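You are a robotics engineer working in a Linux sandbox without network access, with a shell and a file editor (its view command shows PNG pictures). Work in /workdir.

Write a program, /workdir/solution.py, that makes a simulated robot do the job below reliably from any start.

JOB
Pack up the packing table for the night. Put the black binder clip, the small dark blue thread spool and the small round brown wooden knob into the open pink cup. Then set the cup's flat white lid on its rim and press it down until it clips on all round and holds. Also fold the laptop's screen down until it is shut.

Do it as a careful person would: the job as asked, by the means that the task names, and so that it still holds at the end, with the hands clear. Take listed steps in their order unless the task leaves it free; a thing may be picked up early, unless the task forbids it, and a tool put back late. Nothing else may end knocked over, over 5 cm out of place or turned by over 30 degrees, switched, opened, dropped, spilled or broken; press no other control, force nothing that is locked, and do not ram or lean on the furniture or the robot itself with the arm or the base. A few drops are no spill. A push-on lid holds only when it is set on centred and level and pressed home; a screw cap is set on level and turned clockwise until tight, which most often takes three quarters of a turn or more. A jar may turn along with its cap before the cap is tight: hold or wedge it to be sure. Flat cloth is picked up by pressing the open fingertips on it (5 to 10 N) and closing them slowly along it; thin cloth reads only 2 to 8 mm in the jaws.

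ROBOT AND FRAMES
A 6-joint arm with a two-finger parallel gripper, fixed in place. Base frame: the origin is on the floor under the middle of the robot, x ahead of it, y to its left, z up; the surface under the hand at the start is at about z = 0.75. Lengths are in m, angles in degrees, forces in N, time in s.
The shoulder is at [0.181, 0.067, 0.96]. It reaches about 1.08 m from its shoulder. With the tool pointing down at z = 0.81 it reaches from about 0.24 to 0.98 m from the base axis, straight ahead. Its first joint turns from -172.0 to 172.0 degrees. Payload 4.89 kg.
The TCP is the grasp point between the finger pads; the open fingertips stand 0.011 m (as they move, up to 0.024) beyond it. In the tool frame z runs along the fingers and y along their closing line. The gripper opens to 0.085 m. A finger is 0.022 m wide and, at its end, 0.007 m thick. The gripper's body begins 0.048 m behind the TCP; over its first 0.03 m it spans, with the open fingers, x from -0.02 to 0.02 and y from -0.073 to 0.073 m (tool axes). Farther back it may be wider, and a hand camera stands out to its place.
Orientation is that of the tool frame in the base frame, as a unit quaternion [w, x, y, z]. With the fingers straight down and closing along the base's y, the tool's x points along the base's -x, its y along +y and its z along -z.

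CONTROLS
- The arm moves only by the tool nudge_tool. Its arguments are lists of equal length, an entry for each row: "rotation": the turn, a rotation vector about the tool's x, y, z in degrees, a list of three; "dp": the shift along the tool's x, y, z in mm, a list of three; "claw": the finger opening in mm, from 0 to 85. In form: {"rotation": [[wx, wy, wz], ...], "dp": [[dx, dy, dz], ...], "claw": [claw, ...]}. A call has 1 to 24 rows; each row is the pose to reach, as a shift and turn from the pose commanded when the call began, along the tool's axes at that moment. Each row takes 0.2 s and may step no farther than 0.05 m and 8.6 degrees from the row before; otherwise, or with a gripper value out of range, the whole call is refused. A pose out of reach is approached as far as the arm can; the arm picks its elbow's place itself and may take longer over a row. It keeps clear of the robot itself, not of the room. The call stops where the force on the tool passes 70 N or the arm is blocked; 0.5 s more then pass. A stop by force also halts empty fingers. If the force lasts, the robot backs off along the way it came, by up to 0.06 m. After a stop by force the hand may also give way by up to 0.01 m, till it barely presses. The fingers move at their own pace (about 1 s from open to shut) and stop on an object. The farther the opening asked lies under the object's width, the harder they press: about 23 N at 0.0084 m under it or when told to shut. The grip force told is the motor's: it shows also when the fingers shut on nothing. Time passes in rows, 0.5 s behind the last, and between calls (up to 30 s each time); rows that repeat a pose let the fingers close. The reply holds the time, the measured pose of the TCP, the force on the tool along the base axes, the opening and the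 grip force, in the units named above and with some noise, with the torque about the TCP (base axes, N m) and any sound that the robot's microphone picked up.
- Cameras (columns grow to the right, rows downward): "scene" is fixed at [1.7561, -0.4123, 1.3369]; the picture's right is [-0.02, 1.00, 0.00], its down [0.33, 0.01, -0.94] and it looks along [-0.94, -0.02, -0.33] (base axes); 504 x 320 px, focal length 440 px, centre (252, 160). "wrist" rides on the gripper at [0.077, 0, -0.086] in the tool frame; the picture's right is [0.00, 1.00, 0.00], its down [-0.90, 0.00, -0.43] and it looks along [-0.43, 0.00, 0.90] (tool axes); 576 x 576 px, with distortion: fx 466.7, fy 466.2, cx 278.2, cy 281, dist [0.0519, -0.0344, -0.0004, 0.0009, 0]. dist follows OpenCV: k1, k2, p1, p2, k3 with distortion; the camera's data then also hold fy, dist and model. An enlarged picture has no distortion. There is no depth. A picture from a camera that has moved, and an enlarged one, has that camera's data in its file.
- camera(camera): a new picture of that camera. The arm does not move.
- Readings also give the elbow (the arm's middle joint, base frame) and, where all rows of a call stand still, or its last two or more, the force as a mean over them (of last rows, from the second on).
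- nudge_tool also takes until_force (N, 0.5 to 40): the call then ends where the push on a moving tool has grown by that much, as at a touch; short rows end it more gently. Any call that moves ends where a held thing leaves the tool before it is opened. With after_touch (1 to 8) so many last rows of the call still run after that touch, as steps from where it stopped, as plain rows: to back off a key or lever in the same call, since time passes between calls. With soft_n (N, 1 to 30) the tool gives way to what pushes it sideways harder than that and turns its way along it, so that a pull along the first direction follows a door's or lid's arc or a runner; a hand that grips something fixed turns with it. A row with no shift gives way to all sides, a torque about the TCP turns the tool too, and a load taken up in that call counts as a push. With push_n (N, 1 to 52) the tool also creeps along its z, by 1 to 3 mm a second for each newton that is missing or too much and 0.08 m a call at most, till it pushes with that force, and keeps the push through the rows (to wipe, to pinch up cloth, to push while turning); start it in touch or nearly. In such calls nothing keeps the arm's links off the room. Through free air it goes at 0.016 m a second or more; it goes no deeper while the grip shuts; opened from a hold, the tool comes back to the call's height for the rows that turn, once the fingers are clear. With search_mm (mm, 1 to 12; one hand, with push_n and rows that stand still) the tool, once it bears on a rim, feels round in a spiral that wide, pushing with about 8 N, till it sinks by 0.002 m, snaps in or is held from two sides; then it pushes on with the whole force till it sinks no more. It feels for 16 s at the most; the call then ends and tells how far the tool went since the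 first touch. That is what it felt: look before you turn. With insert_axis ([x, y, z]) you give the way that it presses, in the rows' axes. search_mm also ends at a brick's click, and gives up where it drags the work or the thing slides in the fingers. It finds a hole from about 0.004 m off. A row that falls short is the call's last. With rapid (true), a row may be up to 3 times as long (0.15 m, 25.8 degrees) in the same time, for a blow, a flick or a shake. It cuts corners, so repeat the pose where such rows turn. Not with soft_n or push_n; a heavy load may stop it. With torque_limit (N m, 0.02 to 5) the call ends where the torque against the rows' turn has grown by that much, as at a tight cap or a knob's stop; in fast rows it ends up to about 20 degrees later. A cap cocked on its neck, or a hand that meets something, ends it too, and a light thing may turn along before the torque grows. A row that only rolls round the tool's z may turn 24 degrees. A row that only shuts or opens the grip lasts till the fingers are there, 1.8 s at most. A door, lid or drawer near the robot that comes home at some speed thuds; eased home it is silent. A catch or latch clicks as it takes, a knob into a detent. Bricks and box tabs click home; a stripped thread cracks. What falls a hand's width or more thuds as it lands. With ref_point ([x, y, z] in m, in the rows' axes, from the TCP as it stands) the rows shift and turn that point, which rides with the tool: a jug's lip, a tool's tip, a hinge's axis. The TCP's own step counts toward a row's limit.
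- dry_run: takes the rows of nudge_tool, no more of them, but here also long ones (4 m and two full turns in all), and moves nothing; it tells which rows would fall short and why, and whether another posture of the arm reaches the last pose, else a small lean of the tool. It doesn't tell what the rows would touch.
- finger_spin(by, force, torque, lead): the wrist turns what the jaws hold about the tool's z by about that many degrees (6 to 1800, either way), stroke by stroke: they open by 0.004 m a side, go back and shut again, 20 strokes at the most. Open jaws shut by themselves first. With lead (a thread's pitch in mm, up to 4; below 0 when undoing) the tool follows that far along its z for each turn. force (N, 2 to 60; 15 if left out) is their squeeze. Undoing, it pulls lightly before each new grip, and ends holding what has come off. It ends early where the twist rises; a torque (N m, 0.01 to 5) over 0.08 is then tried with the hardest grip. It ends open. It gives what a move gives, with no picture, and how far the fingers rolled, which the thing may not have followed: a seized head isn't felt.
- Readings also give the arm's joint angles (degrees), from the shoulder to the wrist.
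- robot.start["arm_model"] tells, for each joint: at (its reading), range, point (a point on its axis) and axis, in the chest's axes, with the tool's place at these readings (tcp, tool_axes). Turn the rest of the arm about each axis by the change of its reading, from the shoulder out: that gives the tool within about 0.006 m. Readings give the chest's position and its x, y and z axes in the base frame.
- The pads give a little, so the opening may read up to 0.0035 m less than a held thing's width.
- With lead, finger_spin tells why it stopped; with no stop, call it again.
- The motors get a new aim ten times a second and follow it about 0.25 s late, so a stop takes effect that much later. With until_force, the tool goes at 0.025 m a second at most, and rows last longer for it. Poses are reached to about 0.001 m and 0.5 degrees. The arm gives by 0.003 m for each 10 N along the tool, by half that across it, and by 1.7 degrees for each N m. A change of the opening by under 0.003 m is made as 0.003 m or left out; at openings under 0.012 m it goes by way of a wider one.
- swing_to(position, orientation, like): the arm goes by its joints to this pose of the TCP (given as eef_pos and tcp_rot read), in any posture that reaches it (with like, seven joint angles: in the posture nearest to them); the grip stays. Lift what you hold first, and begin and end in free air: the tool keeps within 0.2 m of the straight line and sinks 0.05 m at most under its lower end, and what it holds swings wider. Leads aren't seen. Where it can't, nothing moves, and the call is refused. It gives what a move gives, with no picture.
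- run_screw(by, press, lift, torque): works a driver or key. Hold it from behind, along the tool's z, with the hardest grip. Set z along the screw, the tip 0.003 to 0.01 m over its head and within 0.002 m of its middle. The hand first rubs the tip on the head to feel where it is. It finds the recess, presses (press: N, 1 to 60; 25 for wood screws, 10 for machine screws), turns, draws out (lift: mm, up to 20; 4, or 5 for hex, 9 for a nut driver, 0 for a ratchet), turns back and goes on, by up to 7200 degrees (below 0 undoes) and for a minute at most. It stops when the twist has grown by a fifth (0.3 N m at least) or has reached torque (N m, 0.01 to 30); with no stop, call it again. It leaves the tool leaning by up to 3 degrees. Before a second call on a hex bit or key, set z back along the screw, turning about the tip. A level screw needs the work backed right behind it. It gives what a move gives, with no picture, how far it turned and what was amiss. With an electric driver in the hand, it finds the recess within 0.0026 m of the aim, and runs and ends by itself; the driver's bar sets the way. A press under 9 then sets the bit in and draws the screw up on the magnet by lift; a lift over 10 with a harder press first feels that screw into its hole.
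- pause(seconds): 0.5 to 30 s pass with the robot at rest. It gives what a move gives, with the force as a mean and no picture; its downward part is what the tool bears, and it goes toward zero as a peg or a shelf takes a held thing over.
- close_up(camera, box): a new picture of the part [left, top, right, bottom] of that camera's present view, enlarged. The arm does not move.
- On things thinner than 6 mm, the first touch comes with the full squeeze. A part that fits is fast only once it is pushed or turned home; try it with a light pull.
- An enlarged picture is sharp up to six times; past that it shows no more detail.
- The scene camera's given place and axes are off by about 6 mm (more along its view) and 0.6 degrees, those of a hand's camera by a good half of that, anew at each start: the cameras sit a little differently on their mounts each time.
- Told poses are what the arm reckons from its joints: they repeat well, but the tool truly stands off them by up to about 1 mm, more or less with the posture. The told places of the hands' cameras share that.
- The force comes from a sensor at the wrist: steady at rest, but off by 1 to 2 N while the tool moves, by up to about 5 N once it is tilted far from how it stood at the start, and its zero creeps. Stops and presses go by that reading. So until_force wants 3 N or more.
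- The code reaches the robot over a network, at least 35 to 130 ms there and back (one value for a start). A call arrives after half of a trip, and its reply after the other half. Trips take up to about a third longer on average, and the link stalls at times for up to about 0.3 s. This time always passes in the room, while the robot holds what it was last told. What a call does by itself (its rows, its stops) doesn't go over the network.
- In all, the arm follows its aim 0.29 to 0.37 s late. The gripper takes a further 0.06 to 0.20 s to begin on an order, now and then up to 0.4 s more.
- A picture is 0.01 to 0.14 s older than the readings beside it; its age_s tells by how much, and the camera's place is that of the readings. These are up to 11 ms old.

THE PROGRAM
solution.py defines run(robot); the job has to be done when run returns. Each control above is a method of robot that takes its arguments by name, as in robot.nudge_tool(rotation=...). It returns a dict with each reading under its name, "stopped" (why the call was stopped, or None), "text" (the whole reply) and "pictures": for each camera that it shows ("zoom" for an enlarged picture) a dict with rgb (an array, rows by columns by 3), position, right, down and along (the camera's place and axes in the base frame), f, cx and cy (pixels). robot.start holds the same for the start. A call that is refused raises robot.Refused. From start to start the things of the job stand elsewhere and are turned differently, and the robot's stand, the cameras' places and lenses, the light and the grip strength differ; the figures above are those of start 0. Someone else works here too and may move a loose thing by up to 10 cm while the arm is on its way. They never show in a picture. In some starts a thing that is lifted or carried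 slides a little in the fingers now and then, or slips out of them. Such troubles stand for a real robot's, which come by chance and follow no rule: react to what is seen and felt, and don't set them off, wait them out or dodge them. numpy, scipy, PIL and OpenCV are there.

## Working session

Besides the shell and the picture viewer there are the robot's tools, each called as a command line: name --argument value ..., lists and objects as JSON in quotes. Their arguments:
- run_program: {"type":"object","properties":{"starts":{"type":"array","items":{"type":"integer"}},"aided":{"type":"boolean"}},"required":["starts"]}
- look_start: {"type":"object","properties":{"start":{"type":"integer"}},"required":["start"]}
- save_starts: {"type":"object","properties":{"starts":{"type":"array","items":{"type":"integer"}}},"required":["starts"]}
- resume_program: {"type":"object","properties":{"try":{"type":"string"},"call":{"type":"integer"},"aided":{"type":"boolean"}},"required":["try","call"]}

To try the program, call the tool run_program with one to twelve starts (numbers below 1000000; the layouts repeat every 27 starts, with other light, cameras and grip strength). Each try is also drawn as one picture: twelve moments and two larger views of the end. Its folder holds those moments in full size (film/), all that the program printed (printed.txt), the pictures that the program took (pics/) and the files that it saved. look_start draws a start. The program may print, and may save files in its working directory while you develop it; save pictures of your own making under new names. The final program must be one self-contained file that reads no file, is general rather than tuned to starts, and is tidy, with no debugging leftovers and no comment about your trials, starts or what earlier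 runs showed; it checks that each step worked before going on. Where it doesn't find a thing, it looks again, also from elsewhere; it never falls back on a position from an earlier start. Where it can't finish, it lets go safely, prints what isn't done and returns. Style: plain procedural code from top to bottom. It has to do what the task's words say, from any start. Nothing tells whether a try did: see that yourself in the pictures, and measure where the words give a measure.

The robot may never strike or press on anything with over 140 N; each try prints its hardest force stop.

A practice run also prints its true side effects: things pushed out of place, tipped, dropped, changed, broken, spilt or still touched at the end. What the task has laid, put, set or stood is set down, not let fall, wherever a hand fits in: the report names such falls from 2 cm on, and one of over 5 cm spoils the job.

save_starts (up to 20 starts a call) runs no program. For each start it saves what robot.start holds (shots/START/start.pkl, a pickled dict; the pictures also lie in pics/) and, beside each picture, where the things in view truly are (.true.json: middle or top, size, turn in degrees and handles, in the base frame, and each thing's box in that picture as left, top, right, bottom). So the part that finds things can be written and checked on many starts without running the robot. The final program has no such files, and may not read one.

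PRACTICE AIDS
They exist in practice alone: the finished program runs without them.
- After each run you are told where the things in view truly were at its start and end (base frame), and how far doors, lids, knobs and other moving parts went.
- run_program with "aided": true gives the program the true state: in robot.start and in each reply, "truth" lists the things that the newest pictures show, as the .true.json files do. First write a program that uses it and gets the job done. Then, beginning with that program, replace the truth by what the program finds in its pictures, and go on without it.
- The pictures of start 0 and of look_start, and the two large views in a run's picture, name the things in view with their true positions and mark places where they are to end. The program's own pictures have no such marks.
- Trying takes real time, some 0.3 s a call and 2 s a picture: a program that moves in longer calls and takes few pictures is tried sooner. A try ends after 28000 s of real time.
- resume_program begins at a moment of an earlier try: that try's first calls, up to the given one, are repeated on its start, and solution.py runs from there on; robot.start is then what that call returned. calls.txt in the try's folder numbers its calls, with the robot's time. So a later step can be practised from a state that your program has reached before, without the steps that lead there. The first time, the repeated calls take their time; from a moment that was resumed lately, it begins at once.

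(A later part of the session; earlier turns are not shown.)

```bash
cd /workdir && cat src/c_find.py
```

```text
# ------------------------------------------------------- finding the things

def colour_mask(view, name):
    bright, red, yellow = view['bright'], view['red'], view['yellow']
    if name == 'cup':
        mask = (red > 0.5) & (yellow < -0.1)
    elif name == 'knob':
        mask = (red > 0.15) & (red < 0.38) & (yellow > 0.08) & (yellow < 1.3 * red) & (bright > -1.5)
    elif name == 'spool':
        mask = (yellow < -0.085) & (red < 0.05) & (bright < -0.4)
    else:
        small = cv2.resize(np.clip(128 + 60 * bright, 0, 255).astype(np.uint8), None, fx=0.25, fy=0.25)
        around = (cv2.resize(cv2.medianBlur(small, 45), bright.shape[::-1]) - 128.0) / 60
        mask = (bright < np.minimum(around, 0.1) - 0.42) & (np.abs(red) < 0.1) & (np.abs(yellow) < 0.17)
        pixels = np.dstack(np.meshgrid(*map(np.arange, small.shape[::-1]))) * 4
        table = on_plane(view, pixels, TABLE_Z)[:, 0].reshape(small.shape) > S['front_edge'] + 0.004
        mask &= cv2.resize(table.astype(np.uint8), bright.shape[::-1]) > 0
    return mask & (view['open'] > 0)


def patch_size(view, points, name):
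    """A patch's short and long side, seen square on, in diameters of the thing."""
    across = np.linalg.svd([points.mean(axis=0) - view['eye']])[2][1:]
    return np.sort(cv2.minAreaRect(np.float32(points @ across.T))[1]) / (2 * RADIUS[name])


def blobs(view, name):
    """The outlines of patches of the thing's colour and size, as points at the height of its middle."""
    z = TABLE_Z + MIDDLE[name]
    per_mm = 0.001 * view['lens'][0, 0] / (view['eye'][2] - z)
    brush = cv2.getStructuringElement(cv2.MORPH_ELLIPSE, (2 * int(2 * per_mm + 0.5) + 1,) * 2)
    mask = colour_mask(view, name).astype(np.uint8)
    masks = [mask]
    if name == 'clip':
        # Glare on the clip's top leaves only a dark border.
        masks.append(cv2.morphologyEx(mask, cv2.MORPH_CLOSE, brush, iterations=4))
    found = []
    for outline in [outline for mask in masks for outline in cv2.findContours(
            cv2.morphologyEx(mask, cv2.MORPH_OPEN, brush), cv2.RETR_EXTERNAL, cv2.CHAIN_APPROX_NONE)[0]]:
        points = on_plane(view, outline, z)
        short, long = patch_size(view, points, name)
        new = all(apart(points.mean(axis=0), other.mean(axis=0)) > 0.004 for other in found)
        least = {'cup': (0.15, 0.25), 'clip': (0.3, 0.6)}.get(name, (0.55, 0.6))
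        if new and short > least[0] and least[1] < long < 2.1:
            found.append(points)
    return found


def patch_fit(view, points, name):
    """Score and middle of a coloured patch: it has the thing's width and nothing coloured borders on it."""
    pixels = project(view, points)
    middle = cv2.minAreaRect(np.float32(pixels))[0]
    around = middle + 1.3 * (pixels - middle)
    free = np.mean((sample(view['open'], around) > 0) & (np.abs(sample(view['red'], around)) < 0.1)
                   & (np.abs(sample(view['yellow'], around)) < 0.15))
    short, long = patch_size(view, points, name)
    score = 1 - abs(short - 1) - max(long - 1.55, 0) - max(0.9 - free, 0)
    return score, on_plane(view, middle, points[0, 2])[0]


def table_share(view, centre):
    """How much of a ring round this place shows evenly lit table."""
    pixels = project(view, at_height(centre, TABLE_Z) + 0.036 * circle(36))
    pixels = pixels[sample(view['open'], pixels) > 0]
    if len(pixels) < 18:
        return 0.0
    bright = sample(view['bright'], pixels)
    table = (sample(table_like(view).astype(np.uint8), pixels) > 0) | (bright > 0)
    return np.mean(table & (bright > np.percentile(bright, 75) - 0.65))


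def edge_fit(views, shape, guess, sway, reaches, channel='bright', sign=1):
    """Fit a model's outline to the edges in the views.

    shape(view, values) gives points of the outline and, for each, a point just outside it.
    The channel falls outward (sign 1), rises (-1) or does either (0).
    Returns the values and the share of the outline that fits.
    """
    values, share = np.array(guess, float), 0.0
    for reach in reaches:
        steps = np.arange(-reach - 1, reach + 1.1, 0.5)
        marks, total = [], 0
        for view in views:
            points, outside = shape(view, values)
            pixels = project(view, points)
            normals = project(view, outside) - pixels
            along = np.roll(pixels, -1, axis=0) - np.roll(pixels, 1, axis=0)
            across = np.column_stack([along[:, 1], -along[:, 0]])
            normals = across * np.sign(np.sum(across * normals, axis=1, keepdims=True))
            normals /= np.linalg.norm(normals, axis=1, keepdims=True) + 1e-9
            lines = pixels[:, None] + steps[None, :, None] * normals[:, None]
            profile = sample(view[channel], lines)
            fall = profile[:, :-4] - profile[:, 4:]
            fall = sign * fall if sign else np.abs(fall)
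            best = np.clip(fall.argmax(axis=1), 1, fall.shape[1] - 2)
            before, peak, after = (fall[np.arange(len(best)), best + k] for k in (-1, 0, 1))
            offset = steps[best + 2] + 0.25 * np.clip((after - before) / (2 * peak - before - after + 1e-9), -2, 2)
            seen = sample(view['open'], lines).min(axis=1) > 0
            good = seen & (peak > 0.025) & (peak >= np.maximum(before, after))
            marks.append((view, good, (pixels + offset[:, None] * normals)[good], normals[good]))
            total += seen.sum()

        def misfit(trial):
            gaps = [np.sum((project(view, shape(view, trial)[0][good]) - edges) * normals, axis=1)
                    for view, good, edges, normals in marks]
            return np.concatenate(gaps + [(trial - guess) / sway])

        values = least_squares(misfit, values, loss='cauchy', f_scale=max(0.5, reach / 6), x_scale=sway).x
        share = np.sum(np.abs(misfit(values)[:-len(values)]) < 1.0) / max(total, 60)
    return values, share


def hull_marks(pixels, count):
    """Evenly spaced marks on the outline round these pixels, and the way outward at each."""
    corners = cv2.convexHull(np.float32(pixels))[:, 0]
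    sides = np.roll(corners, -1, axis=0) - corners
    lengths = np.linalg.norm(sides, axis=1)
    ends = np.cumsum(lengths)
    stops = np.linspace(0, ends[-1], count, endpoint=False)
    side = np.searchsorted(ends, stops, side='right')
    along = sides[side] / lengths[side, None]
    return corners[side] + along * (stops - ends[side] + lengths[side])[:, None], along[:, ::-1] * [1, -1]


def cup_shape(view, centre):
    """The cup's outline: its foot where its wall faces the camera, its rim elsewhere."""
    ring = circle(120)
    wall_shows = (ring - 0.12 * UP) @ (view['eye'] - centre) > CUP_R
    points = centre + np.where(wall_shows[:, None], FOOT_R * ring - HEIGHT['cup'] * UP, (CUP_R - 0.0003) * ring)
    return points, points + 0.002 * ring


def ring_search(view, channel, radius, grid, cell, most):
    """For each place on a plan grid, how well a disc that is high in the channel fits there."""
    pixels = project(view, grid)
    plan = np.where(sample(view['open'], pixels) > 0, sample(view[channel], pixels), np.nan)
    margin = int(radius / cell) + 5
    padded = np.pad(plan, margin, constant_values=np.nan)
    score = np.zeros(plan.shape)
    for way in circle(48)[:, :2]:
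        inner, outer = (np.round(margin + way * (radius + d) / cell).astype(int) for d in (-0.0035, 0.003))
        fall = (padded[inner[0]:, inner[1]:][:plan.shape[0], :plan.shape[1]]
                - padded[outer[0]:, outer[1]:][:plan.shape[0], :plan.shape[1]])
        score += np.nan_to_num(np.clip(fall / most, -1, 1)) / 48
    return score


def cup_fit(view, centre, size):
    """Score and place of the cup within this distance of a guess: its outline has pink inside and none outside."""
    pink = ((view['red'] > 0.27) & (view['yellow'] < 0)).astype(np.float32)

    def scores(centre, shifts):
        outline = cup_shape(view, centre)[0] + shifts[:, None]
        deep, inner, outer = (project(view, outline + d * circle(120)) for d in (-0.009, -0.003, 0.003))
        seen = sample(view['open'], inner) & sample(view['open'], outer)
        contrast = np.maximum(sample(pink, inner), 0.8 * sample(pink, deep)) - sample(pink, outer)
        return np.sum(seen * contrast, axis=1) / np.maximum(seen.sum(axis=1), 70)

    for reach, cell in ((size, 0.004), (0.008, 0.001)):
        shifts = plan_grid((-reach, -reach), (reach, reach), cell, 0).reshape(-1, 3)
        score = scores(centre, shifts)
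        centre = centre + shifts[score > score.max() - 0.02].mean(axis=0)
    centre = edge_fit([view], cup_shape, centre, np.array([0.02, 0.02, 1e-5]), (6, 3), 'red')[0]
    return scores(centre, np.zeros((1, 3)))[0], centre


def cup_in(view):
    for points in sorted(blobs(view, 'cup'), key=len, reverse=True):
        sighting = cup_fit(view, points.mean(axis=0), 0.08)
        if sighting[0] > 0.4:
            return [sighting]
    return []


def white_disc(view, centre):
    inside = project(view, np.vstack([centre + r * circle(16) for r in (0.015, 0.035)]))
    inside = sample(view['bright'], inside)[sample(view['open'], inside) > 0]
    return len(inside) > 12 and np.median(inside) > -0.3 and inside.std() < 0.12


def lid_axes(lid):
    """A lid's pose is the middle of its lower edge and its tilt about x and y."""
    return Rotation.from_rotvec([lid[3], lid[4], 0]).as_matrix()


def level(lid):
    return np.hypot(lid[3], lid[4]) < np.radians(1.5)


def lid_shape(view, lid):
    """The lid's outline: its lower edge where its wall faces the camera, its upper edge elsewhere."""
    axes = lid_axes(lid)
    ring = circle(120) @ axes.T
    wall_shows = ring @ (view['eye'] - lid[:3]) > LID_R
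    points = lid[:3] + (LID_R - 0.00125) * ring + np.outer(~wall_shows, (LID_H - 0.0005) * axes[:, 2])
    return points, points + 0.002 * ring


def lid_in(view):
    z = TABLE_Z + LID_H - 0.0017
    middle = on_plane(view, view['lens'][:2, 2], z)[0]
    size = min(0.9 * (view['eye'][2] - z) + 0.03, 0.45)
    grid = plan_grid(middle - size, middle + size, 0.002, z)
    score = ring_search(view, 'bright', LID_R, grid, 0.002, 0.15)
    if score.max() < 0.55:
        return []
    guess = np.append(at_height(grid.reshape(-1, 3)[score.argmax()], TABLE_Z), [0, 0])
    # From near by, its size in the picture tells its distance better than the table's height does.
    rise = 0.005 if np.linalg.norm(view['eye'] - guess[:3]) < 0.3 else 1e-5
    lid, share = edge_fit([view], lid_shape, guess, np.array([0.02, 0.02, rise, 1e-5, 1e-5]), (5, 2))
    return [(score.max(), lid[:3])] if share > 0.45 and white_disc(view, at_height(lid, z)) else []


def without_grain(view):
    return dict(view, bright=cv2.morphologyEx(view['bright'], cv2.MORPH_CLOSE, np.ones((7, 7))))


def lid_on_rim(view):
    """The pose of the lid if it lies on the cup, else None."""
    view = without_grain(view)
    cup = at_height(S['at']['cup'], RIM_Z)
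    grid = plan_grid(cup - 0.11, cup + 0.11, 0.002, RIM_Z + 0.002)
    middle = grid.reshape(-1, 3)[ring_search(view, 'bright', LID_R, grid, 0.002, 0.15).argmax()]

    def contrast(lid):
        points, outside = lid_shape(view, lid)
        inner, outer = (sample(view['bright'], project(view, points + k * (outside - points))) for k in (-0.6, 0.6))
        return np.clip(inner - outer, -0.4, 0.4).mean()

    fits = [edge_fit([view], lid_shape, np.append(middle + shift, [0, 0]),
                     np.array([0.02, 0.02, 0.02, 0.3, 0.3]), (14, 7, 3, 2))
            for shift in [-0.004 * UP, 0.004 * UP, *(0.005 * circle(4))]]
    lid, share = max(fits, key=lambda fit: contrast(fit[0]))
    borne = lid[2] > RIM_Z - 0.015 and (level(lid) or apart(lid, cup) < CUP_R)
    return lid if share > 0.4 and borne and white_disc(view, lid[:3] + 0.008 * UP) else None


def leaning_lid(views):
    """Where the lid's edge stands on the table if it leans against the cup, else None."""
    def contrast(view, corners):
        outline, out = hull_marks(project(view, corners), 48)
        inner, outer = sample(view['bright'], [outline - 3 * out, outline + 3 * out])
        return np.mean(sample(view['open'], outline) * np.where(inner > -0.6, np.clip((inner - outer) / 0.15, -1, 1), -1))

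    views, best = [without_grain(view) for view in views], (0.5, None)
    for side, tilt, rest in product(range(0, 360, 4), np.radians(np.arange(42, 80, 3)), (0.033, 0.037, 0.041)):
        axes = Rotation.from_euler('ZY', [np.radians(side), tilt]).as_matrix()
        foot = S['at']['cup'] + (rest + HEIGHT['cup'] / np.tan(tilt)) * heading(side)
        edge = foot + (LID_R - 0.001) * (circle(24) - [1, 0, 0]) @ axes.T
        score = np.mean([contrast(view, np.vstack([edge, edge + LID_H * axes[:, 2]])) for view in views])
        if score > best[0]:
            best = (score, foot + LID_H / 2 * heading(side))
    return best[1]


def cup_under(view, lid):
    """The place of the cup, from what shows of it beside the lid."""
    outline = cv2.convexHull(project(view, lid_shape(view, lid)[1]).astype(np.int32))
    beside = dict(view, open=cv2.fillConvexPoly(view['open'].copy(), outline, 0))
    score, centre = cup_fit(beside, at_height(S['at']['cup'], RIM_Z), 0.016)
    return at_height(centre, TABLE_Z) if score > 0.2 else S['at']['cup']


def cup_below(view):
    """Whether the cup's near wall shows where it should."""
    cup = S['at']['cup']
    ways = np.array([heading(bearing(view['eye'] - cup) + turn) for turn in range(-60, 61, 10)])
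    wall = np.vstack([cup + (FOOT_R + 0.1 * z) * ways + z * UP for z in (0.005, 0.015, 0.025)])
    on, off = (np.mean(sample(view['red'], project(view, points)) > 0.25)
               for points in (wall, cup + (FOOT_R + 0.005) * ways))
    return on > 0.45 and off < 0.2


def clip_fit(view, middle):
    """Score, middle of the body and heading of the handles for a clip near this place."""
    body = np.array([(x, y, z) for x, z in CLIP_PROFILE for y in (-0.016, 0.016)])
    wire = np.array([(x, side * (0.0052 + 0.035 * x), 0.002) for x in np.linspace(0.016, 0.035, 7) for side in (-1, 1)]
                    + [(0.0402, y, 0.002) for y in (-0.0025, -0.001, 0.001, 0.0025)])
    across = 0.0018 * np.where(wire[:, :1] < 0.04, [0, 1, 0], [1, 0, 0])
    shifts = plan_grid((-0.007, -0.007), (0.0071, 0.0071), 0.001, 0).reshape(-1, 3)
    base = at_height(middle, TABLE_Z)
    moves = (project(view, base + shifts) - project(view, base))[:, None]
    gap = 0.0016 * view['lens'][0, 0] / np.linalg.norm(view['eye'] - base)
    best = (-1.0, base, 0.0)
    for yaw in range(0, 360, 3):
        turn = Rotation.from_euler('z', yaw, degrees=True)
        left, on, right = (sample(view['bright'], project(view, base + turn.apply(wire + k * across)) + moves)
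                           for k in (-1, 0, 1))
        ridge = np.maximum(np.minimum(on - left, on - right), np.minimum(left - on, right - on))
        # Glare can make the slope in front as light as the table: the outline is tried without it, too.
        for corners, worth in ((body, 1), (body[:-2], 0.9)):
            outline, out = hull_marks(project(view, base + turn.apply(corners)), 48)
            inner, outer = (sample(view['bright'], outline + moves + k * gap * out) for k in (-1, 1))
            score = (worth * np.clip((outer - inner) / 0.5, -1, 1).mean(axis=1)
                     + 0.4 * np.clip(ridge / 0.12, 0, 1).mean(axis=1))
            if score.max() > best[0]:
                best = (score.max(), base + shifts[score.argmax()], yaw)
    return best


def spot(view, name):
    """The places where this view shows the named thing, best first, as (score, place[, heading])."""
    if name == 'cup':
        return cup_in(view)
    if name == 'lid':
        return lid_in(view)
    found = []
    for points in blobs(view, name):
        middle = points.mean(axis=0)
        alone, on_laptop = table_share(view, middle), laptop_gaps(np.linspace(middle, view['eye'], 80)).min() < 0.004
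        if alone < 0.45 or on_laptop or middle[0] < S['front_edge'] - 0.008 or apart(middle, SHOULDER) > 1.15:
            continue
        inside = project(view, np.vstack([middle + r * circle(12) for r in (0.004, 0.008, 0.012)]))
        red, yellow = sample(view['red'], inside), sample(view['yellow'], inside)
        if name == 'clip' and np.mean(yellow < -0.17) < 0.1:
            score, place, yaw = clip_fit(view, middle)
            black = np.percentile(sample(view['bright'], inside), 30) < -1.4
            tumbled = name in S['fallen'] and black and alone > 0.6 and gaps(place[None], RADIUS)[0] > 0.005
            found.append((score + 0.4 * tumbled, place, yaw))
        elif (name == 'spool' and np.median(yellow) < -0.16
              or name == 'knob' and np.median(red) > max(0.17, np.median(yellow) - 0.035)):
            found.append(patch_fit(view, points, name))
    return sorted(found, key=lambda sighting: -sighting[0])


def shows_in_cup(view, name):
    """Whether the named thing is seen inside the cup's rim."""
    rim = project(view, at_height(S['at']['cup'], RIM_Z) + (CUP_R - 0.004) * circle(32))
    inside = cv2.fillConvexPoly(np.zeros_like(view['open']), rim.astype(np.int32), 1)
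    red, yellow = view['red'], view['yellow']
    mask = {'clip': (red < 0.33) & (np.abs(yellow) < 0.17),
            'spool': (red < 0.1) & (yellow < -0.18),
            'knob': (red > 0.12) & (red < 0.5) & (yellow > 0.05)}[name]
    patch = cv2.morphologyEx(inside & view['open'] & mask, cv2.MORPH_OPEN, np.ones((5, 5), np.uint8))
    return patch.sum() > 0.012 * inside.sum()


def screen_way(yaw, angle):
    """From the hinge towards the top edge of the screen."""
    return heading(yaw) * np.cos(np.radians(angle)) + UP * np.sin(np.radians(angle))


def laptop_panels(laptop):
    """The corners of the keyboard and of the display; a laptop is (hinge x, hinge y, yaw, angle)."""
    side, face = heading(laptop[2] + 90), screen_way(laptop[2], laptop[3] - 90)
    return [root + np.array([a * way + b * side for a, b in ((near, -half), (far, -half), (far, half), (near, half))])
            for root, way, near, far, half in (
                (at_height(laptop, DECK_Z), heading(laptop[2]), 0.019, 0.1275, 0.144),
                (at_height(laptop, HINGE_Z) + 0.003 * face, screen_way(*laptop[2:]), 0.016, 0.2068, 0.1495))]


def laptop_shape(view, laptop):
    points, outside = [], []
    for corners in laptop_panels(laptop):
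        for start, end in zip(corners, np.roll(corners, -1, axis=0)):
            points.append(np.linspace(start, end, 26)[1:-1])
            outside.append(points[-1] + 0.02 * ((start + end) / 2 - corners.mean(axis=0)))
    return np.vstack(points), np.vstack(outside)


def laptop_in(view):
    """The open laptop that this view shows from above its keys, or None."""
    bright = cv2.GaussianBlur(view['bright'], (0, 0), 2.5)
    grey = (np.abs(view['red']) < 0.15) & (np.abs(view['yellow']) < 0.25)
    worths = [(np.where(grey & shade, 1, -1) * view['open'])[::4, ::4]
              for shade in ((bright < -0.58) & (bright > -1.6), bright < -1.4)]
    middle = on_plane(view, view['lens'][:2, 2], DECK_Z)[0]

    def mismatch(laptop):
        total = 0
        for worth, pixels in zip(worths, project(view, laptop_panels(laptop))):
            mask = cv2.fillConvexPoly(np.zeros(worth.shape, np.uint8), np.int32(pixels * 4), 1, shift=4)
            total -= worth[mask > 0].sum()
        return total

    bounds = [(middle[0] - 0.25, middle[0] + 0.25), (middle[1] - 0.25, middle[1] + 0.25), (-90, 90), (85, 140)]
    for seed in range(3):
        rough = differential_evolution(mismatch, bounds, strategy='rand1bin', popsize=12, tol=0.002,
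                                       maxiter=150, seed=seed, polish=False).x
        laptop, share = edge_fit([view], laptop_shape, rough, np.array([0.02, 0.02, 5, 10]), (6, 3, 2), sign=-1)
        if share > 0.5:
            return laptop
    return None
```

```bash
cd /workdir && cat src/d_move.py src/e_items.py
```

```text
# ------------------------------------------------------------------ moving

def note(reply):
    w, x, y, z = reply['tcp_rot']
    S.update(tcp=np.array(reply['eef_pos'], float), tool=Rotation.from_quat([x, y, z, w]).as_matrix(),
             force=np.array(reply['force'], float), torque=np.array(reply['ft_torque'], float),
             width=reply['width'], text=reply.get('text', ''))
    return reply.get('stopped')


def between(start, start_tool, goal, goal_tool, step, turn):
    """Poses along a straight line; the wrist turns the way that keeps it within its range."""
    first, last = angles_of(start_tool), angles_of(goal_tool)
    count = int(np.ceil(max(np.linalg.norm(goal - start) / step, np.abs(last - first).sum() / turn, 1)))
    return [(start + (goal - start) * k / count, tool_axes(*(first + (last - first) * k / count)))
            for k in range(1, count + 1)]


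def send(poses, **options):
    """Go through the poses. Returns why the arm stopped early, or None."""
    while poses:
        tcp, tool = S['tcp'], S['tool']
        catch_up = between(tcp, tool, *poses[0], 0.049, 8.5)[:-1]
        if len(catch_up) > 12:
            return 'out of reach'
        rows, poses = (catch_up + poses)[:24], (catch_up + poses)[24:]
        stopped = note(S['robot'].nudge_tool(
            rotation=[Rotation.from_matrix(tool.T @ axes).as_rotvec(degrees=True).tolist() for _, axes in rows],
            dp=[(1000 * tool.T @ (point - tcp)).tolist() for point, _ in rows],
            claw=[S['claw']] * len(rows), **options))
        if stopped:
            return stopped
    return None


def move(goal, tool=None, step=0.04, **options):
    """Go in a straight line, by this step a row."""
    tool = S['tool'] if tool is None else tool
    return send(between(S['tcp'], S['tool'], np.asarray(goal, float), tool, step, 200 * max(step, 0.015)), **options)


def settle(goal, tool):
    """Go the last bit to a pose, as exactly as the arm can."""
    for _ in range(3):
        if move(goal, tool, 0.01) or np.linalg.norm(S['tcp'] - goal) < 0.0003:
            break


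def jaws(opening):
    S['claw'] = 1000.0 * opening
    send([(S['tcp'], S['tool'])])


def wrist_joints(tcps, tool):
    """For each place of the TCP: the three joints behind the hand, and whether the arm reaches there."""
    outer = tcps - 0.242 * tool[:, 2]
    x, y = (outer - SHOULDER)[:, :2].T
    turn = np.arctan2(y, x) - np.arcsin(0.134 / np.maximum(np.hypot(x, y), 0.2))
    side = np.column_stack([-np.sin(turn), np.cos(turn), np.zeros(len(turn))])
    forward = np.cross(tool[:, 2], side)
    middle = outer - 0.1 * forward / np.linalg.norm(forward, axis=1, keepdims=True)
    inner = middle - 0.134 * side
    span = np.linalg.norm(inner - SHOULDER, axis=1)
    reached = (np.hypot(x, y) > 0.21) & (span > 0.165) & (span < 0.805)
    return np.stack([outer, middle, inner], axis=1), reached


def hand_shape(width):
    """Balls (x, y, z, radius) in the tool's frame that outline the hand."""
    tip, half = tip_length(width), width / 2
    edge = [(half, tip), (half + 0.007, tip), (half + 0.0135, tip - 0.006), (half + 0.0135, tip - 0.036),
            (half + 0.031, tip - 0.043), (0.07, -0.075), (0.07, -0.095)]
    outline = np.vstack([np.linspace(a, b, 3)[:-1] for a, b in zip(edge, edge[1:])])
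    balls = [(x, side * y, z, 0) for x in (-0.011, 0.011) for side in (-1, 1) for y, z in outline]
    balls += [(0, y, -0.068, 0.02) for y in (-0.04, 0, 0.04)]
    balls += [(0, 0, z, 0.043) for z in (-0.11, -0.14, -0.17, -0.2)]
    balls += [(x, 0, -0.102, 0.026) for x in (-0.035, 0.05, 0.08)]
    return np.array(balls)


def laptop_gaps(points):
    """How far each point is from the laptop's base and screen."""
    gap = np.ones(len(points))
    for angle in () if S['laptop'] is None else (0, S['laptop'][3]):
        yaw = S['laptop'][2]
        axes = np.column_stack([heading(yaw + 90), screen_way(yaw, angle), screen_way(yaw, angle + 90)])
        local = (points - at_height(S['laptop'], HINGE_Z)) @ axes - [0, LAPTOP_D / 2, 0]
        gap = np.minimum(gap, np.max(np.abs(local) - [LAPTOP_W / 2, LAPTOP_D / 2, 0.005], axis=1))
    return gap


def gaps(points, ignore=()):
    """How far each point is from the laptop, the known things and the other things on the table."""
    cells = np.clip((points[:, :2] - MAP_LOW) / MAP_CELL, 0, np.array(S['room'].shape) - 1).astype(int)
    room = S['room'][cells[:, 0], cells[:, 1]]
    gap = np.maximum(room, points[:, 2] - TABLE_Z - np.clip(0.085 - 2 * room, 0.085, 0.25))
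    for name, place in S['at'].items():
        if name not in ignore:
            beside = np.linalg.norm(points[:, :2] - place[:2], axis=1) - RADIUS[name]
            gap = np.minimum(gap, np.maximum(beside, points[:, 2] - TABLE_Z - HEIGHT[name]))
    return np.minimum(gap, laptop_gaps(points))


def trouble(tcps, tool, shape, margin, ignore=()):
    """For each place of the TCP: by how much the hand lacks its margin of room. Out of reach counts as 1."""
    tcps = np.asarray(tcps)
    joints, reached = wrist_joints(tcps, tool)
    points = np.concatenate([tcps[:, None] + shape[:, :3] @ tool.T, joints], axis=1)
    gap = gaps(points.reshape(-1, 3), ignore).reshape(len(tcps), -1) - np.append(shape[:, 3], [0.065] * 3)
    gap = gap.min(axis=1)
    return np.maximum(margin - gap, 0) + 4 * np.maximum(0.004 - gap, 0) + ~reached


def free_spots(room, reach=0.3):
    """The spots of the table round the hand that have this much room, or else the most."""
    spots = plan_grid(S['tcp'] - reach, S['tcp'] + reach, 0.02, TABLE_Z).reshape(-1, 3)
    free = np.minimum(gaps(spots), spots[:, 0] - S['front_edge'])
    return spots[free >= min(room, free.max())]


def carrying_risk(places):
    """A load goes low and away from the table's edge, but above the rim wherever the cup may stand by now."""
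    near_cup = np.linalg.norm((places - S['at']['cup'])[:, :2], axis=1) < 0.15 if 'cup' in S['at'] else False
    return (25 * (places[:, 2] - TABLE_Z) + 40 * np.maximum(S['front_edge'] + 0.09 - places[:, 0], 0)
            + 200 * near_cup * np.maximum(RIM_Z + 0.05 - places[:, 2], 0))


def route(goal, tool, load):
    """Poses along the straight line, bent in x and z in the cheapest way that leaves the hand room."""
    start = S['tcp']
    shape = np.vstack([hand_shape(max(S['width'], S['claw'] / 1000)), *load])
    line = between(start, S['tool'], goal, tool, 0.02 if len(load) else 0.033, 8)
    line = [(start, S['tool'])] * 10 + line + [(goal, tool)] * 10
    bends = 0.02 * np.array([(x, 0, z) for x in range(-12, 5) for z in range(-6, 13)])
    changes = bends[:, None] - bends
    straight = np.linalg.norm(bends, axis=1).argmin()
    total, sources = np.where(np.arange(len(bends)) == straight, 0, np.inf), []
    for (before, _), (point, axes) in zip(line, line[1:]):
        places = point + bends
        rate = 1 + 1000 * trouble(places, axes, shape, 0.025) + (carrying_risk(places) if len(load) else 0)
        rate[places[:, 2] < min(start[2], goal[2]) - 0.001] = np.inf
        costs = total + rate[:, None] * (np.linalg.norm(changes + point - before, axis=2) + 0.005)
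        costs[np.abs(changes).max(axis=2) > 0.03] = np.inf
        sources.append(costs.argmin(axis=1))
        total = costs.min(axis=1)
    picks = [straight]
    for source in sources[::-1]:
        picks.insert(0, source[picks[0]])
    points = np.array([point for point, _ in line]) + bends[picks]
    points[1:-1] = (points[:-2] + 2 * points[1:-1] + points[2:]) / 4
    return [(points[k], line[k][1]) for k in range(1, len(line))
            if np.linalg.norm(points[k] - points[k - 1]) > 1e-6 or line[k][1] is not line[k - 1][1]]


def travel(goal, tool, load=()):
    """Go round or over what stands in the way, with a load that is given as balls."""
    return send(route(goal, tool, load))


# ----------------------------------------------------------------- looking

def look():
    """A picture from the hand's camera, once the arm stands still."""
    send([(S['tcp'], S['tool'])])
    return make_view(S['robot'].camera(camera='wrist')['pictures']['wrist'], S['tcp'], S['tool'], S['width'])


def look_from(x, y, z, yaw, lean):
    S['claw'] = 85.0
    travel(np.array([x, y, z]), tool_axes(yaw, lean))
    return look()


def remember(name, sighting):
    S['at'][name] = at_height(sighting[1], TABLE_Z)
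    if name == 'clip':
        S['clip_yaw'] = sighting[2]


def believe(name, sightings):
    """Note the place that the sightings agree on best. Returns whether there is one."""
    sure = [sighting for sighting in sightings if sighting[0] > SURE[name]]
    if sure:
        remember(name, max(sure, key=lambda one: 4 * one[0] + sum(
            other[0] for other in sure if apart(one[1], other[1]) < 0.012)))
    return bool(sure)


def follow(view, name):
    """Whether the view shows the thing near its last place; if so, its new place is noted."""
    for sighting in spot(view, name):
        shift = apart(sighting[1], S['at'][name])
        if sighting[0] > SURE[name] - (0.2 if shift < 0.012 else 0) and shift < 0.16:
            remember(name, sighting)
            return True
    return False


def front_edge(views):
    """The x at which the table begins."""
    grid = plan_grid(MAP_LOW, MAP_HIGH, MAP_CELL, TABLE_Z)
    light = np.any([sample(view['open'] & (view['bright'] > -0.45), project(view, grid)) for view in views], axis=0)
    return grid[np.argmax(light.mean(axis=1) > 0.5), 0, 0]


def map_table(views):
    """For each spot of the table: how far it is from anything that is no part of the job."""
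    grid = plan_grid(MAP_LOW, MAP_HIGH, MAP_CELL, TABLE_Z)
    clear = grid[..., 0] < S['front_edge'] + 0.015
    for view in views:
        cup = cv2.dilate(colour_mask(view, 'cup').astype(np.uint8), np.ones((9, 9), np.uint8))
        clear |= sample(view['open'] & (table_like(view) | (view['bright'] > 0) | cup), project(view, grid)) > 0
    for name, place in S['at'].items():
        clear |= np.linalg.norm(grid - place, axis=2) < RADIUS[name] + 0.018
    if S['laptop'] is not None:
        local = grid - at_height(S['laptop'], TABLE_Z)
        clear |= ((np.abs(local @ heading(S['laptop'][2]) - 0.04) < LAPTOP_D - 0.02)
                  & (np.abs(local @ heading(S['laptop'][2] + 90)) < LAPTOP_W / 2 + 0.025))
    clear = cv2.medianBlur(clear.astype(np.uint8), 5)
    outside, inside = (cv2.distanceTransform(mask, cv2.DIST_L2, 5) for mask in (clear, 1 - clear))
    S['room'] = MAP_CELL * (outside - inside - 0.5)


def survey():
    """Look over the whole table, calibrate the camera and find the things."""
    views = [look_from(*station) for station in STATIONS]
    if not calibrate(views[3:]):
        print('The camera could not be calibrated on the table.')
    views = [mounted(view, S['mount']) for view in views]
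    S['front_edge'] = front_edge(views)
    S['laptop'] = laptop_in(views[2])
    if S['laptop'] is None:
        find_laptop()
    for name in RADIUS:
        if not believe(name, [sighting for view in views for sighting in spot(view, name)]):
            search(name)
    map_table(views)


def search(name, last=None):
    """Look for a thing that is not where it was: first above its last place, then all over the table."""
    stations = list(MORE_STATIONS + STATIONS[:5])
    last = S['at'].pop(name, last)
    if last is not None:
        yaw = bearing(last - SHOULDER)
        stations.sort(key=lambda station: apart(station, last))
        stations = [(*(last - 0.06 * heading(yaw))[:2], 1.06, yaw + turn, 0) for turn in (0, -50)] + stations
    sightings = []
    for station in stations:
        sightings += spot(look_from(*station), name)
        if any(sighting[0] > SURE[name] + 0.1 for sighting in sightings):
            break
    return believe(name, sightings)


def close_look(name, plan):
    """Bring the hand to the pose that plan() gives and see the thing from there, following it if it has moved.

    Returns the view, or None if the thing is not to be found.
    """
    for _ in range(6):
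        if name not in S['at'] and not search(name):
            return None
        before = S['at'][name]
        S['claw'] = 85.0
        travel(*plan())
        view = look()
        shifted = 0.0
        for other in list(S['at']):
            old = S['at'][other]
            if follow(view, other):
                shifted = max(shifted, apart(old, S['at'][other]))
        if S['at'][name] is before:
            if not search(name):
                return None
        elif shifted < 0.012:
            return view
    return None


# ------------------------------------------------- small things into the cup

def grasp_point(name, tool):
    """Where the TCP goes for the pads to take the upper part of the thing."""
    place = S['at'][name] + (0.002 * heading(S['clip_yaw']) if name == 'clip' else 0)
    slant = 0.011 * abs(tool[2, 0]) + 0.037 * abs(tool[2, 1])
    pads = max(0.006 if name in S['fallen'] else GRIP_HEIGHT[name], 0.003 + slant) + 0.006 * abs(tool[2, 2])
    return at_height(place, TABLE_Z + pads) - (tip_length(0.03) - 0.006) * tool[:, 2]


def plan_grasp(name, failed):
    """The pose above the thing from which the fingers can come down with most room, unlike the failed ones."""
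    outward = bearing(S['at'][name] - SHOULDER)
    yaws = yaws_along(S['clip_yaw']) if name == 'clip' else range(-165, 76, 15)
    shape = hand_shape(OPENING)
    # The clip is taken with the lean that the hand needs at the cup, so that it lands flat there.
    best_lean = lean_of(plan_release()) if name == 'clip' else 0

    def cost(option):
        yaw, lean, roll = option
        tool = tool_axes(*option)
        way = grasp_point(name, tool) - np.outer([0, 0.03, 0.07, HOVER], tool[:, 2])
        alike = sum(max(15 - np.degrees(Rotation.from_matrix(old.T @ tool).magnitude()), 0) for old in failed)
        return (1000 * trouble(way, tool, shape, 0.018, [name]).sum() + alike
                + 0.3 * abs(lean - best_lean) + abs(roll) + 0.04 * abs(yaw - outward))

    tool = tool_axes(*min(product(yaws, (0, 10, 20, 30, 40, -10, -20), (0, -15, 15)), key=cost))
    return grasp_point(name, tool) - HOVER * tool[:, 2], tool


def holding():
    return 0.008 < S['width'] < OPENING - 0.003


def pick(name):
    """Take the thing and lift it a little. Returns whether it is in the hand."""
    tool = S['tool']
    if name == 'clip':
        twist = (S['clip_yaw'] - bearing(np.cross(tool[:, 1], UP)) + 90) % 180 - 90
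        tool = Rotation.from_euler('z', twist, degrees=True).as_matrix() @ tool
        S['handles_ahead'] = -np.sign(heading(S['clip_yaw']) @ tool[:, 0])
    point = grasp_point(name, tool)
    S['claw'] = 1000 * OPENING
    move(point - 0.07 * tool[:, 2], tool, 0.02)
    if move(point, tool, 0.005, until_force=4):
        move(S['tcp'] - 0.003 * tool[:, 2])
    if np.linalg.norm(S['tcp'] - point) < 0.016:
        jaws(0)
        if holding():
            move(point - 0.03 * tool[:, 2], tool, 0.015)
    if holding() and S['claw'] == 0:
        return True
    jaws(OPENING)
    move(point - HOVER * tool[:, 2], tool, 0.02)
    return False


def release_point(tool, offset, depth=1.0):
    """Where the TCP goes for the fingertips to be this deep in the cup and this far ahead, as far as they fit."""
    lean = np.radians(lean_of(tool))
    depth = min(depth, 0.039 * np.cos(lean) - 0.011 * np.sin(lean))
    offset = max(offset, depth * np.tan(lean) - 0.016)
    return at_height(S['at']['cup'], RIM_Z - depth) + offset * ahead_of(tool) - tip_length(0.03) * tool[:, 2]


def plan_release():
    """The most upright tool that reaches into the cup."""
    outward = bearing(S['at']['cup'] - SHOULDER)

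    def cost(option):
        tool = tool_axes(outward + option[0], option[1])
        way = release_point(tool, 0.012) + np.outer([0, 0.07, 0.14], UP)
        return 1000 * trouble(way, tool, hand_shape(0.04), 0.015, ['cup']).sum() + option[1] + 0.05 * abs(option[0])

    turn, lean = min(product(range(-60, 61, 15), range(0, 41, 2)), key=cost)
    return tool_axes(outward + turn, lean)


def above_cup(rise):
    tool = plan_release()
    return release_point(tool, 0) + rise * UP, tool


def carry_to_cup(load):
    """Bring the load above the cup. Returns whether it is there and the cup is seen below it."""
    for _ in range(3):
        before = S['at']['cup']
        travel(*above_cup(0.075), load)
        if not holding():
            return False
        if follow(look(), 'cup') and apart(before, S['at']['cup']) < 0.01:
            return holding()
        if S['at']['cup'] is before:
            move(S['tcp'] + 0.14 * UP - 0.03 * ahead_of(S['tool']), None, 0.02)
            if not holding() or not follow(look(), 'cup'):
                return False
    return False


def lower_into_cup(tool, offset, force, least):
    """Lower the load till it touches, let go if the fingertips are at least this deep, and come out.

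    Returns how deep they came.
    """
    top = release_point(tool, offset, -0.022)
    move(top, tool, 0.01)
    if holding() and move(release_point(tool, offset), tool, 0.004, until_force=force) and holding():
        move(S['tcp'] + 0.001 * UP)
    depth = top[2] - 0.022 - S['tcp'][2]
    if holding() and depth > least:
        jaws(S['width'] + 0.008)
    move(top + 0.008 * UP, tool, 0.012)
    return depth


def release_in_cup(name):
    """Find a spot in the cup where the thing lies under the rim. Returns whether it was let go of there."""
    tool, depths = S['tool'], {}
    for offset in np.multiply(CUP_SPOTS[name], S['handles_ahead'] if name == 'clip' else 1):
        if S['claw'] == 0 and holding():
            depths[offset] = lower_into_cup(tool, offset, 3, 0.017)
    if S['claw'] == 0 and holding() and name != 'clip':
        # The things inside stand in the way everywhere: ease them aside where they are lowest.
        lower_into_cup(tool, max(depths, key=depths.get), 7, 0.004)
    return S['claw'] > 0


def put_down(load):
    """Set what the hand holds on the nearest free spot of the table."""
    tool, shape = S['tool'], np.vstack([hand_shape(0.085), *load])
    spots = free_spots(0.08) + 0.04 * UP
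    spot = spots[np.argmin(10 * trouble(spots, tool, shape, 0.07) + np.linalg.norm(spots - S['tcp'], axis=1))]
    travel(spot + 0.03 * UP, tool, load)
    move(at_height(spot, TABLE_Z), tool, 0.004, until_force=3)
    jaws(min(S['width'] + 0.02, 0.085))
    move(spot + 0.08 * UP, tool, 0.02)


def lies_in_cup(name):
    view = close_look('cup', lambda: above_cup(0.14))
    return view is not None and shows_in_cup(view, name)


def pack(name):
    """Put the thing into the cup. Returns whether it is there."""
    failed = []
    for _ in range(10):
        if 'cup' not in S['at'] and not search('cup') or close_look(name, lambda: plan_grasp(name, failed)) is None:
            break
        if not pick(name):
            failed.append(S['tool'])
            continue
        del S['at'][name]
        load = [(x, 0, 0.026, 0.016) for x in ([0, -0.03 * S['handles_ahead']] if name == 'clip' else [0])]
        released = carry_to_cup(load) and release_in_cup(name)
        if S['claw'] == 0 and holding():
            put_down(load)
            S['at'][name] = at_height(S['tcp'], TABLE_Z)
            search('cup')
            continue
        last = S['tcp']
        move(last - 0.04 * S['tool'][:, 2])
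        S['fallen'].add(name)
        if apart(last, S['at']['cup']) < 0.1 and lies_in_cup(name):
            return True
        if not search(name, last):
            # It may lie hidden under the others.
            return released or 'cup' in S['at'] and lies_in_cup(name)
    return 'cup' in S['at'] and lies_in_cup(name)
```

```bash
cd /workdir && cat src/f_lid.py
```

```text
# ----------------------------------------------------------------- the lid

def lid_grip_point(tool, short, centre):
    """Where the TCP goes for the fingers' front corners to stand this much short of the lid's middle."""
    corner = centre - short * ahead_of(tool) + LID_PINCH * UP
    return corner - tool @ [-0.011, 0, 0.011]


def held_lid(points):
    """Points of the held lid, given from the middle of its lower edge, in the tool's frame."""
    tool = tool_axes(0, LID_LEAN)
    return (points + np.array([LID_AHEAD, 0, -lid_grip_point(tool, 0, np.zeros(3))[2]])) @ tool


def seat_point(tool):
    """Where the TCP goes for the held lid's near edge to lie level with the rim and just outside it."""
    return at_height(S['at']['cup'], RIM_Z) - LID_R * ahead_of(tool) - tool @ held_lid([-LID_R, 0, 0])


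def plan_seat():
    """The most upright tool that can set the lid on the cup, near edge first."""
    outward = bearing(S['at']['cup'] - SHOULDER)

    def cost(option):
        tool = tool_axes(*option)
        way = seat_point(tool) + [0 * UP, 0.03 * UP, -0.06 * ahead_of(tool), -0.12 * ahead_of(tool)]
        return (1000 * trouble(way, tool, hand_shape(0.085), 0.02, ['cup', 'lid']).sum()
                + option[1] + 0.05 * abs(option[0] - outward))

    return tool_axes(*min(product(outward + np.arange(-60, 61, 10), LID_LEAN + np.arange(4, 25, 2)), key=cost))


def above_seat():
    tool = plan_seat()
    return seat_point(tool) + 0.06 * UP, tool


def plan_lid_grip(facet):
    """The pose above the lid from which the fingers can take it by its edge, with room for it to slide."""
    seat_yaw = bearing(ahead_of(plan_seat()))

    def cost(yaw):
        tool = tool_axes(yaw, LID_LEAN)
        way = [lid_grip_point(tool, short, S['at']['lid']) + rise * UP
               for short, rise in ((0.019, 0), (0.032, 0), (0.032, 0.05), (0.032, HOVER))]
        slid = S['at']['lid'] + 0.025 * heading(yaw)
        return (1000 * trouble(way, tool, hand_shape(0.085), 0.018, ['lid']).sum()
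                + 500 * max(0.005 - gaps(slid + LID_R * circle(16), ['lid']).min(), 0)
                + 500 * max(S['front_edge'] + LID_R - slid[0], 0) + 0.05 * abs(yaw - seat_yaw))

    tool = tool_axes(min(np.arange(-157.5, 60, LID_FACET) + facet % LID_FACET, key=cost), LID_LEAN)
    return lid_grip_point(tool, 0.03, S['at']['lid']) + HOVER * UP, tool


def holding_lid():
    return S['claw'] < 85 and S['width'] > 0.081


def let_go_of_lid(sink=0.0):
    """The lid may stay wedged in the open jaws: strip them off downward, and feel afterwards whether it did."""
    jaws(0.085)
    move(S['tcp'] - sink * UP, None, 0.003, until_force=5)
    move(S['tcp'] - 0.008 * ahead_of(S['tool']), None, 0.004)
    move(S['tcp'] + (0.06 + sink) * UP, None, 0.02)
    jaws(0.077)


def pick_lid():
    """The lid is wider than the jaws: slide them on to its near side and pinch it there."""
    tool = S['tool']
    start = lid_grip_point(tool, 0.03, S['at']['lid'])
    move(start + 0.016 * UP, tool, 0.02)
    if not move(start + 0.003 * UP, tool, 0.004, until_force=4):
        settle(start, tool)
        move(lid_grip_point(tool, 0.019, S['at']['lid']), tool, 0.002)
        move(S['tcp'] - 0.0005 * ahead_of(tool))
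        jaws(0.077)
        if holding_lid():
            move(S['tcp'] + 0.02 * UP, tool, 0.01)
    if not holding_lid():
        let_go_of_lid()
    return holding_lid()


def seat_lid():
    """Carry the lid over the cup, hook its near edge over the rim and slide it forward into its seat."""
    tool = plan_seat()
    seat, ahead = seat_point(tool), ahead_of(tool)
    load = [(*point, 0.005) for point in held_lid((LID_R - 0.005) * circle(12) + 0.005 * UP)]
    del S['at']['lid']
    travel(seat - 0.12 * ahead + 0.006 * UP, tool, load)
    if holding_lid():
        move(seat - 0.004 * ahead + 0.006 * UP, tool, 0.015)
    if holding_lid() and not cup_below(look()):
        put_down(load)
    if holding_lid():
        # The chord in the jaws shortens as the lid creeps forward.
        seat = seat - max(0.085 - S['width'] - 0.0004, 0) / 0.8 * ahead
        settle(seat - 0.004 * ahead + 0.004 * UP, tool)
        move(seat - 0.004 * ahead - 0.0035 * UP, tool, 0.001, until_force=3)
    if holding_lid():
        move(at_height(seat + 0.002 * ahead, S['tcp'][2] + 0.0003), tool, 0.001)
    S['at']['lid'] = at_height(S['tcp'] + LID_AHEAD * ahead_of(S['tool']), TABLE_Z)
    let_go_of_lid(0.011 if holding_lid() else 0.0)


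def tool_at_cup(way, width, extra_cost=lambda tool: 0):
    """The most upright tool that reaches, with room, the places at the cup that way(tool) gives."""
    outward = bearing(S['at']['cup'] - SHOULDER)

    def cost(option):
        tool = tool_axes(outward + option[0], option[1])
        return (1000 * trouble(way(tool), tool, hand_shape(width), 0.015, ['cup', 'lid']).sum()
                + option[1] + 0.05 * abs(option[0]) + extra_cost(tool))

    turn, lean = min(product(range(-60, 61, 15), range(0, 45, 2)), key=cost)
    return tool_axes(outward + turn, lean)


def nudge_lid(lid):
    """Push a lid that lies askew from its low side, with both fingers, till its skirt meets the rim."""
    offset = at_height(lid, TABLE_Z) - S['at']['cup']
    low = heading(bearing(offset + 0.1 * lid_axes(lid)[:, 2]))
    length = max(offset @ low, 0.0015) + 0.004

    def way(tool):
        side = np.sign(low @ ahead_of(tool))
        back = side * ahead_of(tool)
        touch = at_height(lid, RIM_Z - 0.002) + 0.031 * back - tool @ [0.011 * side, 0, tip_length(0.075)]
        return [touch + 0.012 * back + 0.04 * UP, touch + 0.012 * back, touch, touch - length * low]

    tool = tool_at_cup(way, 0.075, lambda tool: 100 * (1 - abs(low @ ahead_of(tool))))
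    above, beside, touch, end = way(tool)
    S['claw'] = 75.0
    travel(above, tool)
    if not move(beside, tool, 0.005, until_force=4) and not move(touch, tool, 0.003, until_force=5):
        move(end, tool, 0.0015, until_force=5)
    jaws(0.085)
    move(S['tcp'] + 0.4 * (beside - touch), tool, 0.003)
    move(S['tcp'] + 0.05 * UP, tool, 0.02)


def press_lid():
    """Press the lid's middle with the shut fingers. Returns whether it was heard to clip on."""
    def way(tool):
        corner = tool @ [0.011 * min(abs(tool[2, 0]) / 0.05, 1), 0, tip_length(0)]
        return at_height(S['at']['cup'], RIM_Z + LID_H) - corner + np.outer([0, 0.04], UP)

    tool = tool_at_cup(way, 0)
    top, above = way(tool)
    S['claw'] = 0.0
    travel(top + 0.025 * UP, tool)
    jaws(0)
    free = S['force'][2]
    touched = move(top - 0.009 * UP, tool, 0.002, until_force=4)
    for _ in range(14 if touched else 0):
        if 'heard: snap' in S['text'] or S['force'][2] - free > 55 or S['tcp'][2] < top[2] - 0.012:
            break
        send([(S['tcp'] - 0.002 * UP, S['tool'])])
    snapped = 'heard: snap' in S['text']
    print('pressed %.4f %.0f' % (S['tcp'][2] - top[2], S['force'][2] - free))
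    move(above, tool, 0.015)
    return snapped


def top_pinch(tool, foot):
    """Where the TCP goes to hold the top of the lid that stands on its edge here."""
    upright = UP - tool[2, 1] * tool[:, 1]
    return foot + 0.081 * upright / np.linalg.norm(upright) - tip_length(LID_H) * tool[:, 2]


def take_leaning_lid(foot, out):
    """Hook a finger behind the lid's top, raise the lid and pinch it. Returns whether it is in the hand."""
    def hook(tool):
        finger = [0, -np.sign(tool[:, 1] @ out) * OPENING / 2, tip_length(OPENING)]
        return at_height(S['at']['cup'] + 0.012 * out, RIM_Z + 0.005) - tool @ finger

    def cost(tool):
        way = [hook(tool) + 0.04 * UP, hook(tool), top_pinch(tool, foot)]
        return (1000 * trouble(way, tool, hand_shape(OPENING), 0.015, ['cup']).sum()
                + lean_of(tool) + 60 * abs(tool[:, 2] @ out - 0.17))

    options = product(yaws_along(bearing(out) + 90), range(-20, 21, 5), range(-20, 21, 5))
    tool = min((tool_axes(*option) for option in options), key=cost)
    S['claw'] = 1000 * OPENING
    travel(hook(tool) + 0.04 * UP, tool)
    if not move(hook(tool), tool, 0.005, until_force=4) and not move(top_pinch(tool, foot), tool, 0.004, until_force=5):
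        jaws(0)
        move(S['tcp'] + 0.01 * UP, tool, 0.005)
    return S['claw'] == 0 and S['width'] > 0.005


def lay_lid_flat(foot):
    """Stand the leaning lid on a free spot and let it slide down along a finger. Returns whether it was had."""
    S['at'].pop('lid', None)
    out = heading(bearing(foot - S['at']['cup']))
    taken = take_leaning_lid(foot, out)
    if taken:
        tool = tool_axes(*angles_of(S['tool'])[:2])
        disc = [LID_R * (UP + x * ahead_of(tool) + z * UP) - top_pinch(tool, 0 * UP) for x, z, _ in circle(12)]
        spots = free_spots(LID_R + 0.035)
        lack = sum(trouble(top_pinch(tool, spots + k * LID_R * out), tool, hand_shape(OPENING), 0.02) for k in (-1, 1))
        foot = spots[np.argmin(20 * lack + np.linalg.norm(spots - foot, axis=1))] + LID_R * out
        taken = not travel(top_pinch(tool, foot) + 0.012 * UP, tool, [(*point @ tool, 0.005) for point in disc])
    if taken:
        move(top_pinch(tool, foot) - 0.004 * UP, tool, 0.002, until_force=3)
        jaws(OPENING)
        for tilt in np.radians([70, 60, 50, 40, 28]):
            top = foot + 2 * LID_R * (np.sin(tilt) * UP - np.cos(tilt) * out)
            move(top + 0.024 * out - 0.015 * UP - tip_length(OPENING) * tool[:, 2], tool, 0.006)
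        move(S['tcp'] - 0.02 * out, tool, 0.005)
    S['at']['lid'] = foot - LID_R * out
    jaws(OPENING)
    move(S['tcp'] + 0.08 * UP, None, 0.02)
    return taken


def find_fallen_lid():
    """Look round the cup for the lid, and lay it flat if it leans there."""
    cup = S['at']['cup']
    for _ in range(3):
        views = [look_from(*(cup - 0.14 * heading(yaw))[:2], 1.02, yaw, 0)
                 for yaw in bearing(cup - SHOULDER) + np.array([-30, 20])]
        foot = None if believe('lid', lid_in(views[0]) + lid_in(views[1])) else leaning_lid(views)
        if foot is None or lay_lid_flat(foot):
            return


def skirt_point(tool, side):
    """Where the TCP goes for the fingertips to stand on the table astride the lid's skirt, left or right."""
    return S['at']['lid'] + side * (LID_R - 0.002) * tool[:, 1] - tool @ [0.011, 0, tip_length(0.02)]


def plan_skirt_grip():
    """The leaning tool that comes down astride the lid's skirt with most room, and on which side."""
    outward = bearing(S['at']['lid'] - SHOULDER)

    def cost(option):
        tool = tool_axes(option[0], FLIP_LEANS[0])
        way = skirt_point(tool, option[1]) + np.outer([0.003, 0.04, 0.08], UP)
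        return 1000 * trouble(way, tool, hand_shape(0.025), 0.018, ['lid']).sum() + 0.04 * abs(option[0] - outward)

    yaw, side = min(product(range(-165, 76, 15), (-1, 1)), key=cost)
    return tool_axes(yaw, FLIP_LEANS[0]), side


def turn_lid_over(side):
    """Carry the lid by its skirt to a free spot, roll it past upright, stand it down and let it tip over."""
    middle = np.array([0.011, -side * (LID_R - 0.002), tip_length(0.02)]) + 0.002 * S['tool'][2]
    load = [(*point, 0.005) for point in middle + (LID_R - 0.005) * circle(12) @ S['tool']]

    def cost(spot):
        tool = tool_axes(bearing(spot - SHOULDER), FLIP_LEANS[1])
        lack = trouble([spot + 0.045 * UP - tool @ middle - k * tool[:, 2] for k in (0, 0.07)],
                       tool, hand_shape(0.085), 0.03)
        return 20 * lack.sum() + apart(spot, S['tcp'])

    del S['at']['lid']
    spot = min(free_spots(LID_R + 0.05, 0.8), key=cost)
    tools = [tool_axes(bearing(spot - SHOULDER), lean) for lean in np.linspace(*FLIP_LEANS, 21)]
    stand = spot + (0.002 + LID_R * np.sin(np.radians(FLIP_LEANS[0] - FLIP_LEANS[1]))) * UP - tools[-1] @ middle
    if not (travel(spot + 0.065 * UP - tools[0] @ middle, tools[0], load)
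            or send([(spot + 0.065 * UP - tool @ middle, tool) for tool in tools]) or move(stand, None, 0.004)):
        jaws(0.085)
        move(stand + 0.06 * ahead_of(tools[-1]) - 0.006 * UP, None, 0.003)
    S['at']['lid'] = at_height(S['tcp'], TABLE_Z)
    move(S['tcp'] + 0.1 * UP)


def lid_lies_top_up():
    """Feel whether a finger sinks into the lid; if so it is upside down and is turned over."""
    for _ in range(4):
        if close_look('lid', lambda: plan_lid_grip(S['facet'])) is None:
            break
        tool, side = plan_skirt_grip()
        point = skirt_point(tool, side)
        S['claw'] = 25.0
        travel(point + 0.08 * UP, tool)
        move(point + 0.02 * UP, tool, 0.015)
        move(point, tool, 0.002, until_force=3)
        top_up = S['tcp'][2] > point[2] + 0.55 * LID_H
        if not top_up:
            move(point + 0.0025 * UP, tool)
            jaws(0)
        move(point + 0.03 * UP, tool, 0.01)
        if top_up:
            return True
        if S['width'] > 0.001:
            turn_lid_over(side)
    return False


def fetch_lid():
    """Take the lid from the table and lay it on the cup. Returns False if it cannot be had."""
    for attempt in range(15):
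        # The skirt has flats, and only a pinch across two of them holds.
        twist = LID_FACET / 4 * (0, 0, 1, -1, 2)[attempt % 5]
        if ('lid' in S['fallen'] and not lid_lies_top_up()
                or close_look('lid', lambda: plan_lid_grip(S['facet'] + twist)) is None):
            return False
        S['fallen'].add('lid')
        if pick_lid():
            for _ in range(3):
                if holding_lid():
                    seat_lid()
            S['facet'] = bearing(ahead_of(S['tool']))
            return not holding_lid()
    return False


def close_cup():
    """Lay the lid on the cup and press it home. Returns whether it has clipped on and lies level."""
    snapped, presses = False, 0
    for turn in range(16):
        S['claw'] = 85.0
        travel(*above_seat())
        view = look()
        lid = lid_on_rim(view)
        print('lid', lid if lid is None else np.round(np.append(1000 * (lid[:3] - S['at']['cup']), np.degrees(lid[3:])), 1))
        if lid is None:
            before, snapped, presses = S['at']['cup'], False, 0
            if turn > 0:
                find_fallen_lid()
            in_place = turn == 0 and follow(view, 'cup') and apart(before, S['at']['cup']) < 0.01
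            if not (in_place or close_look('cup', above_seat)) or not fetch_lid():
                return False
        elif not level(lid):
            S['at']['cup'] = cup_under(view, lid)
            nudge_lid(lid)
        elif snapped or presses == 3:
            return snapped
        else:
            S['at']['cup'] = at_height(lid, TABLE_Z)
            snapped, presses = press_lid(), presses + 1
    return False
```

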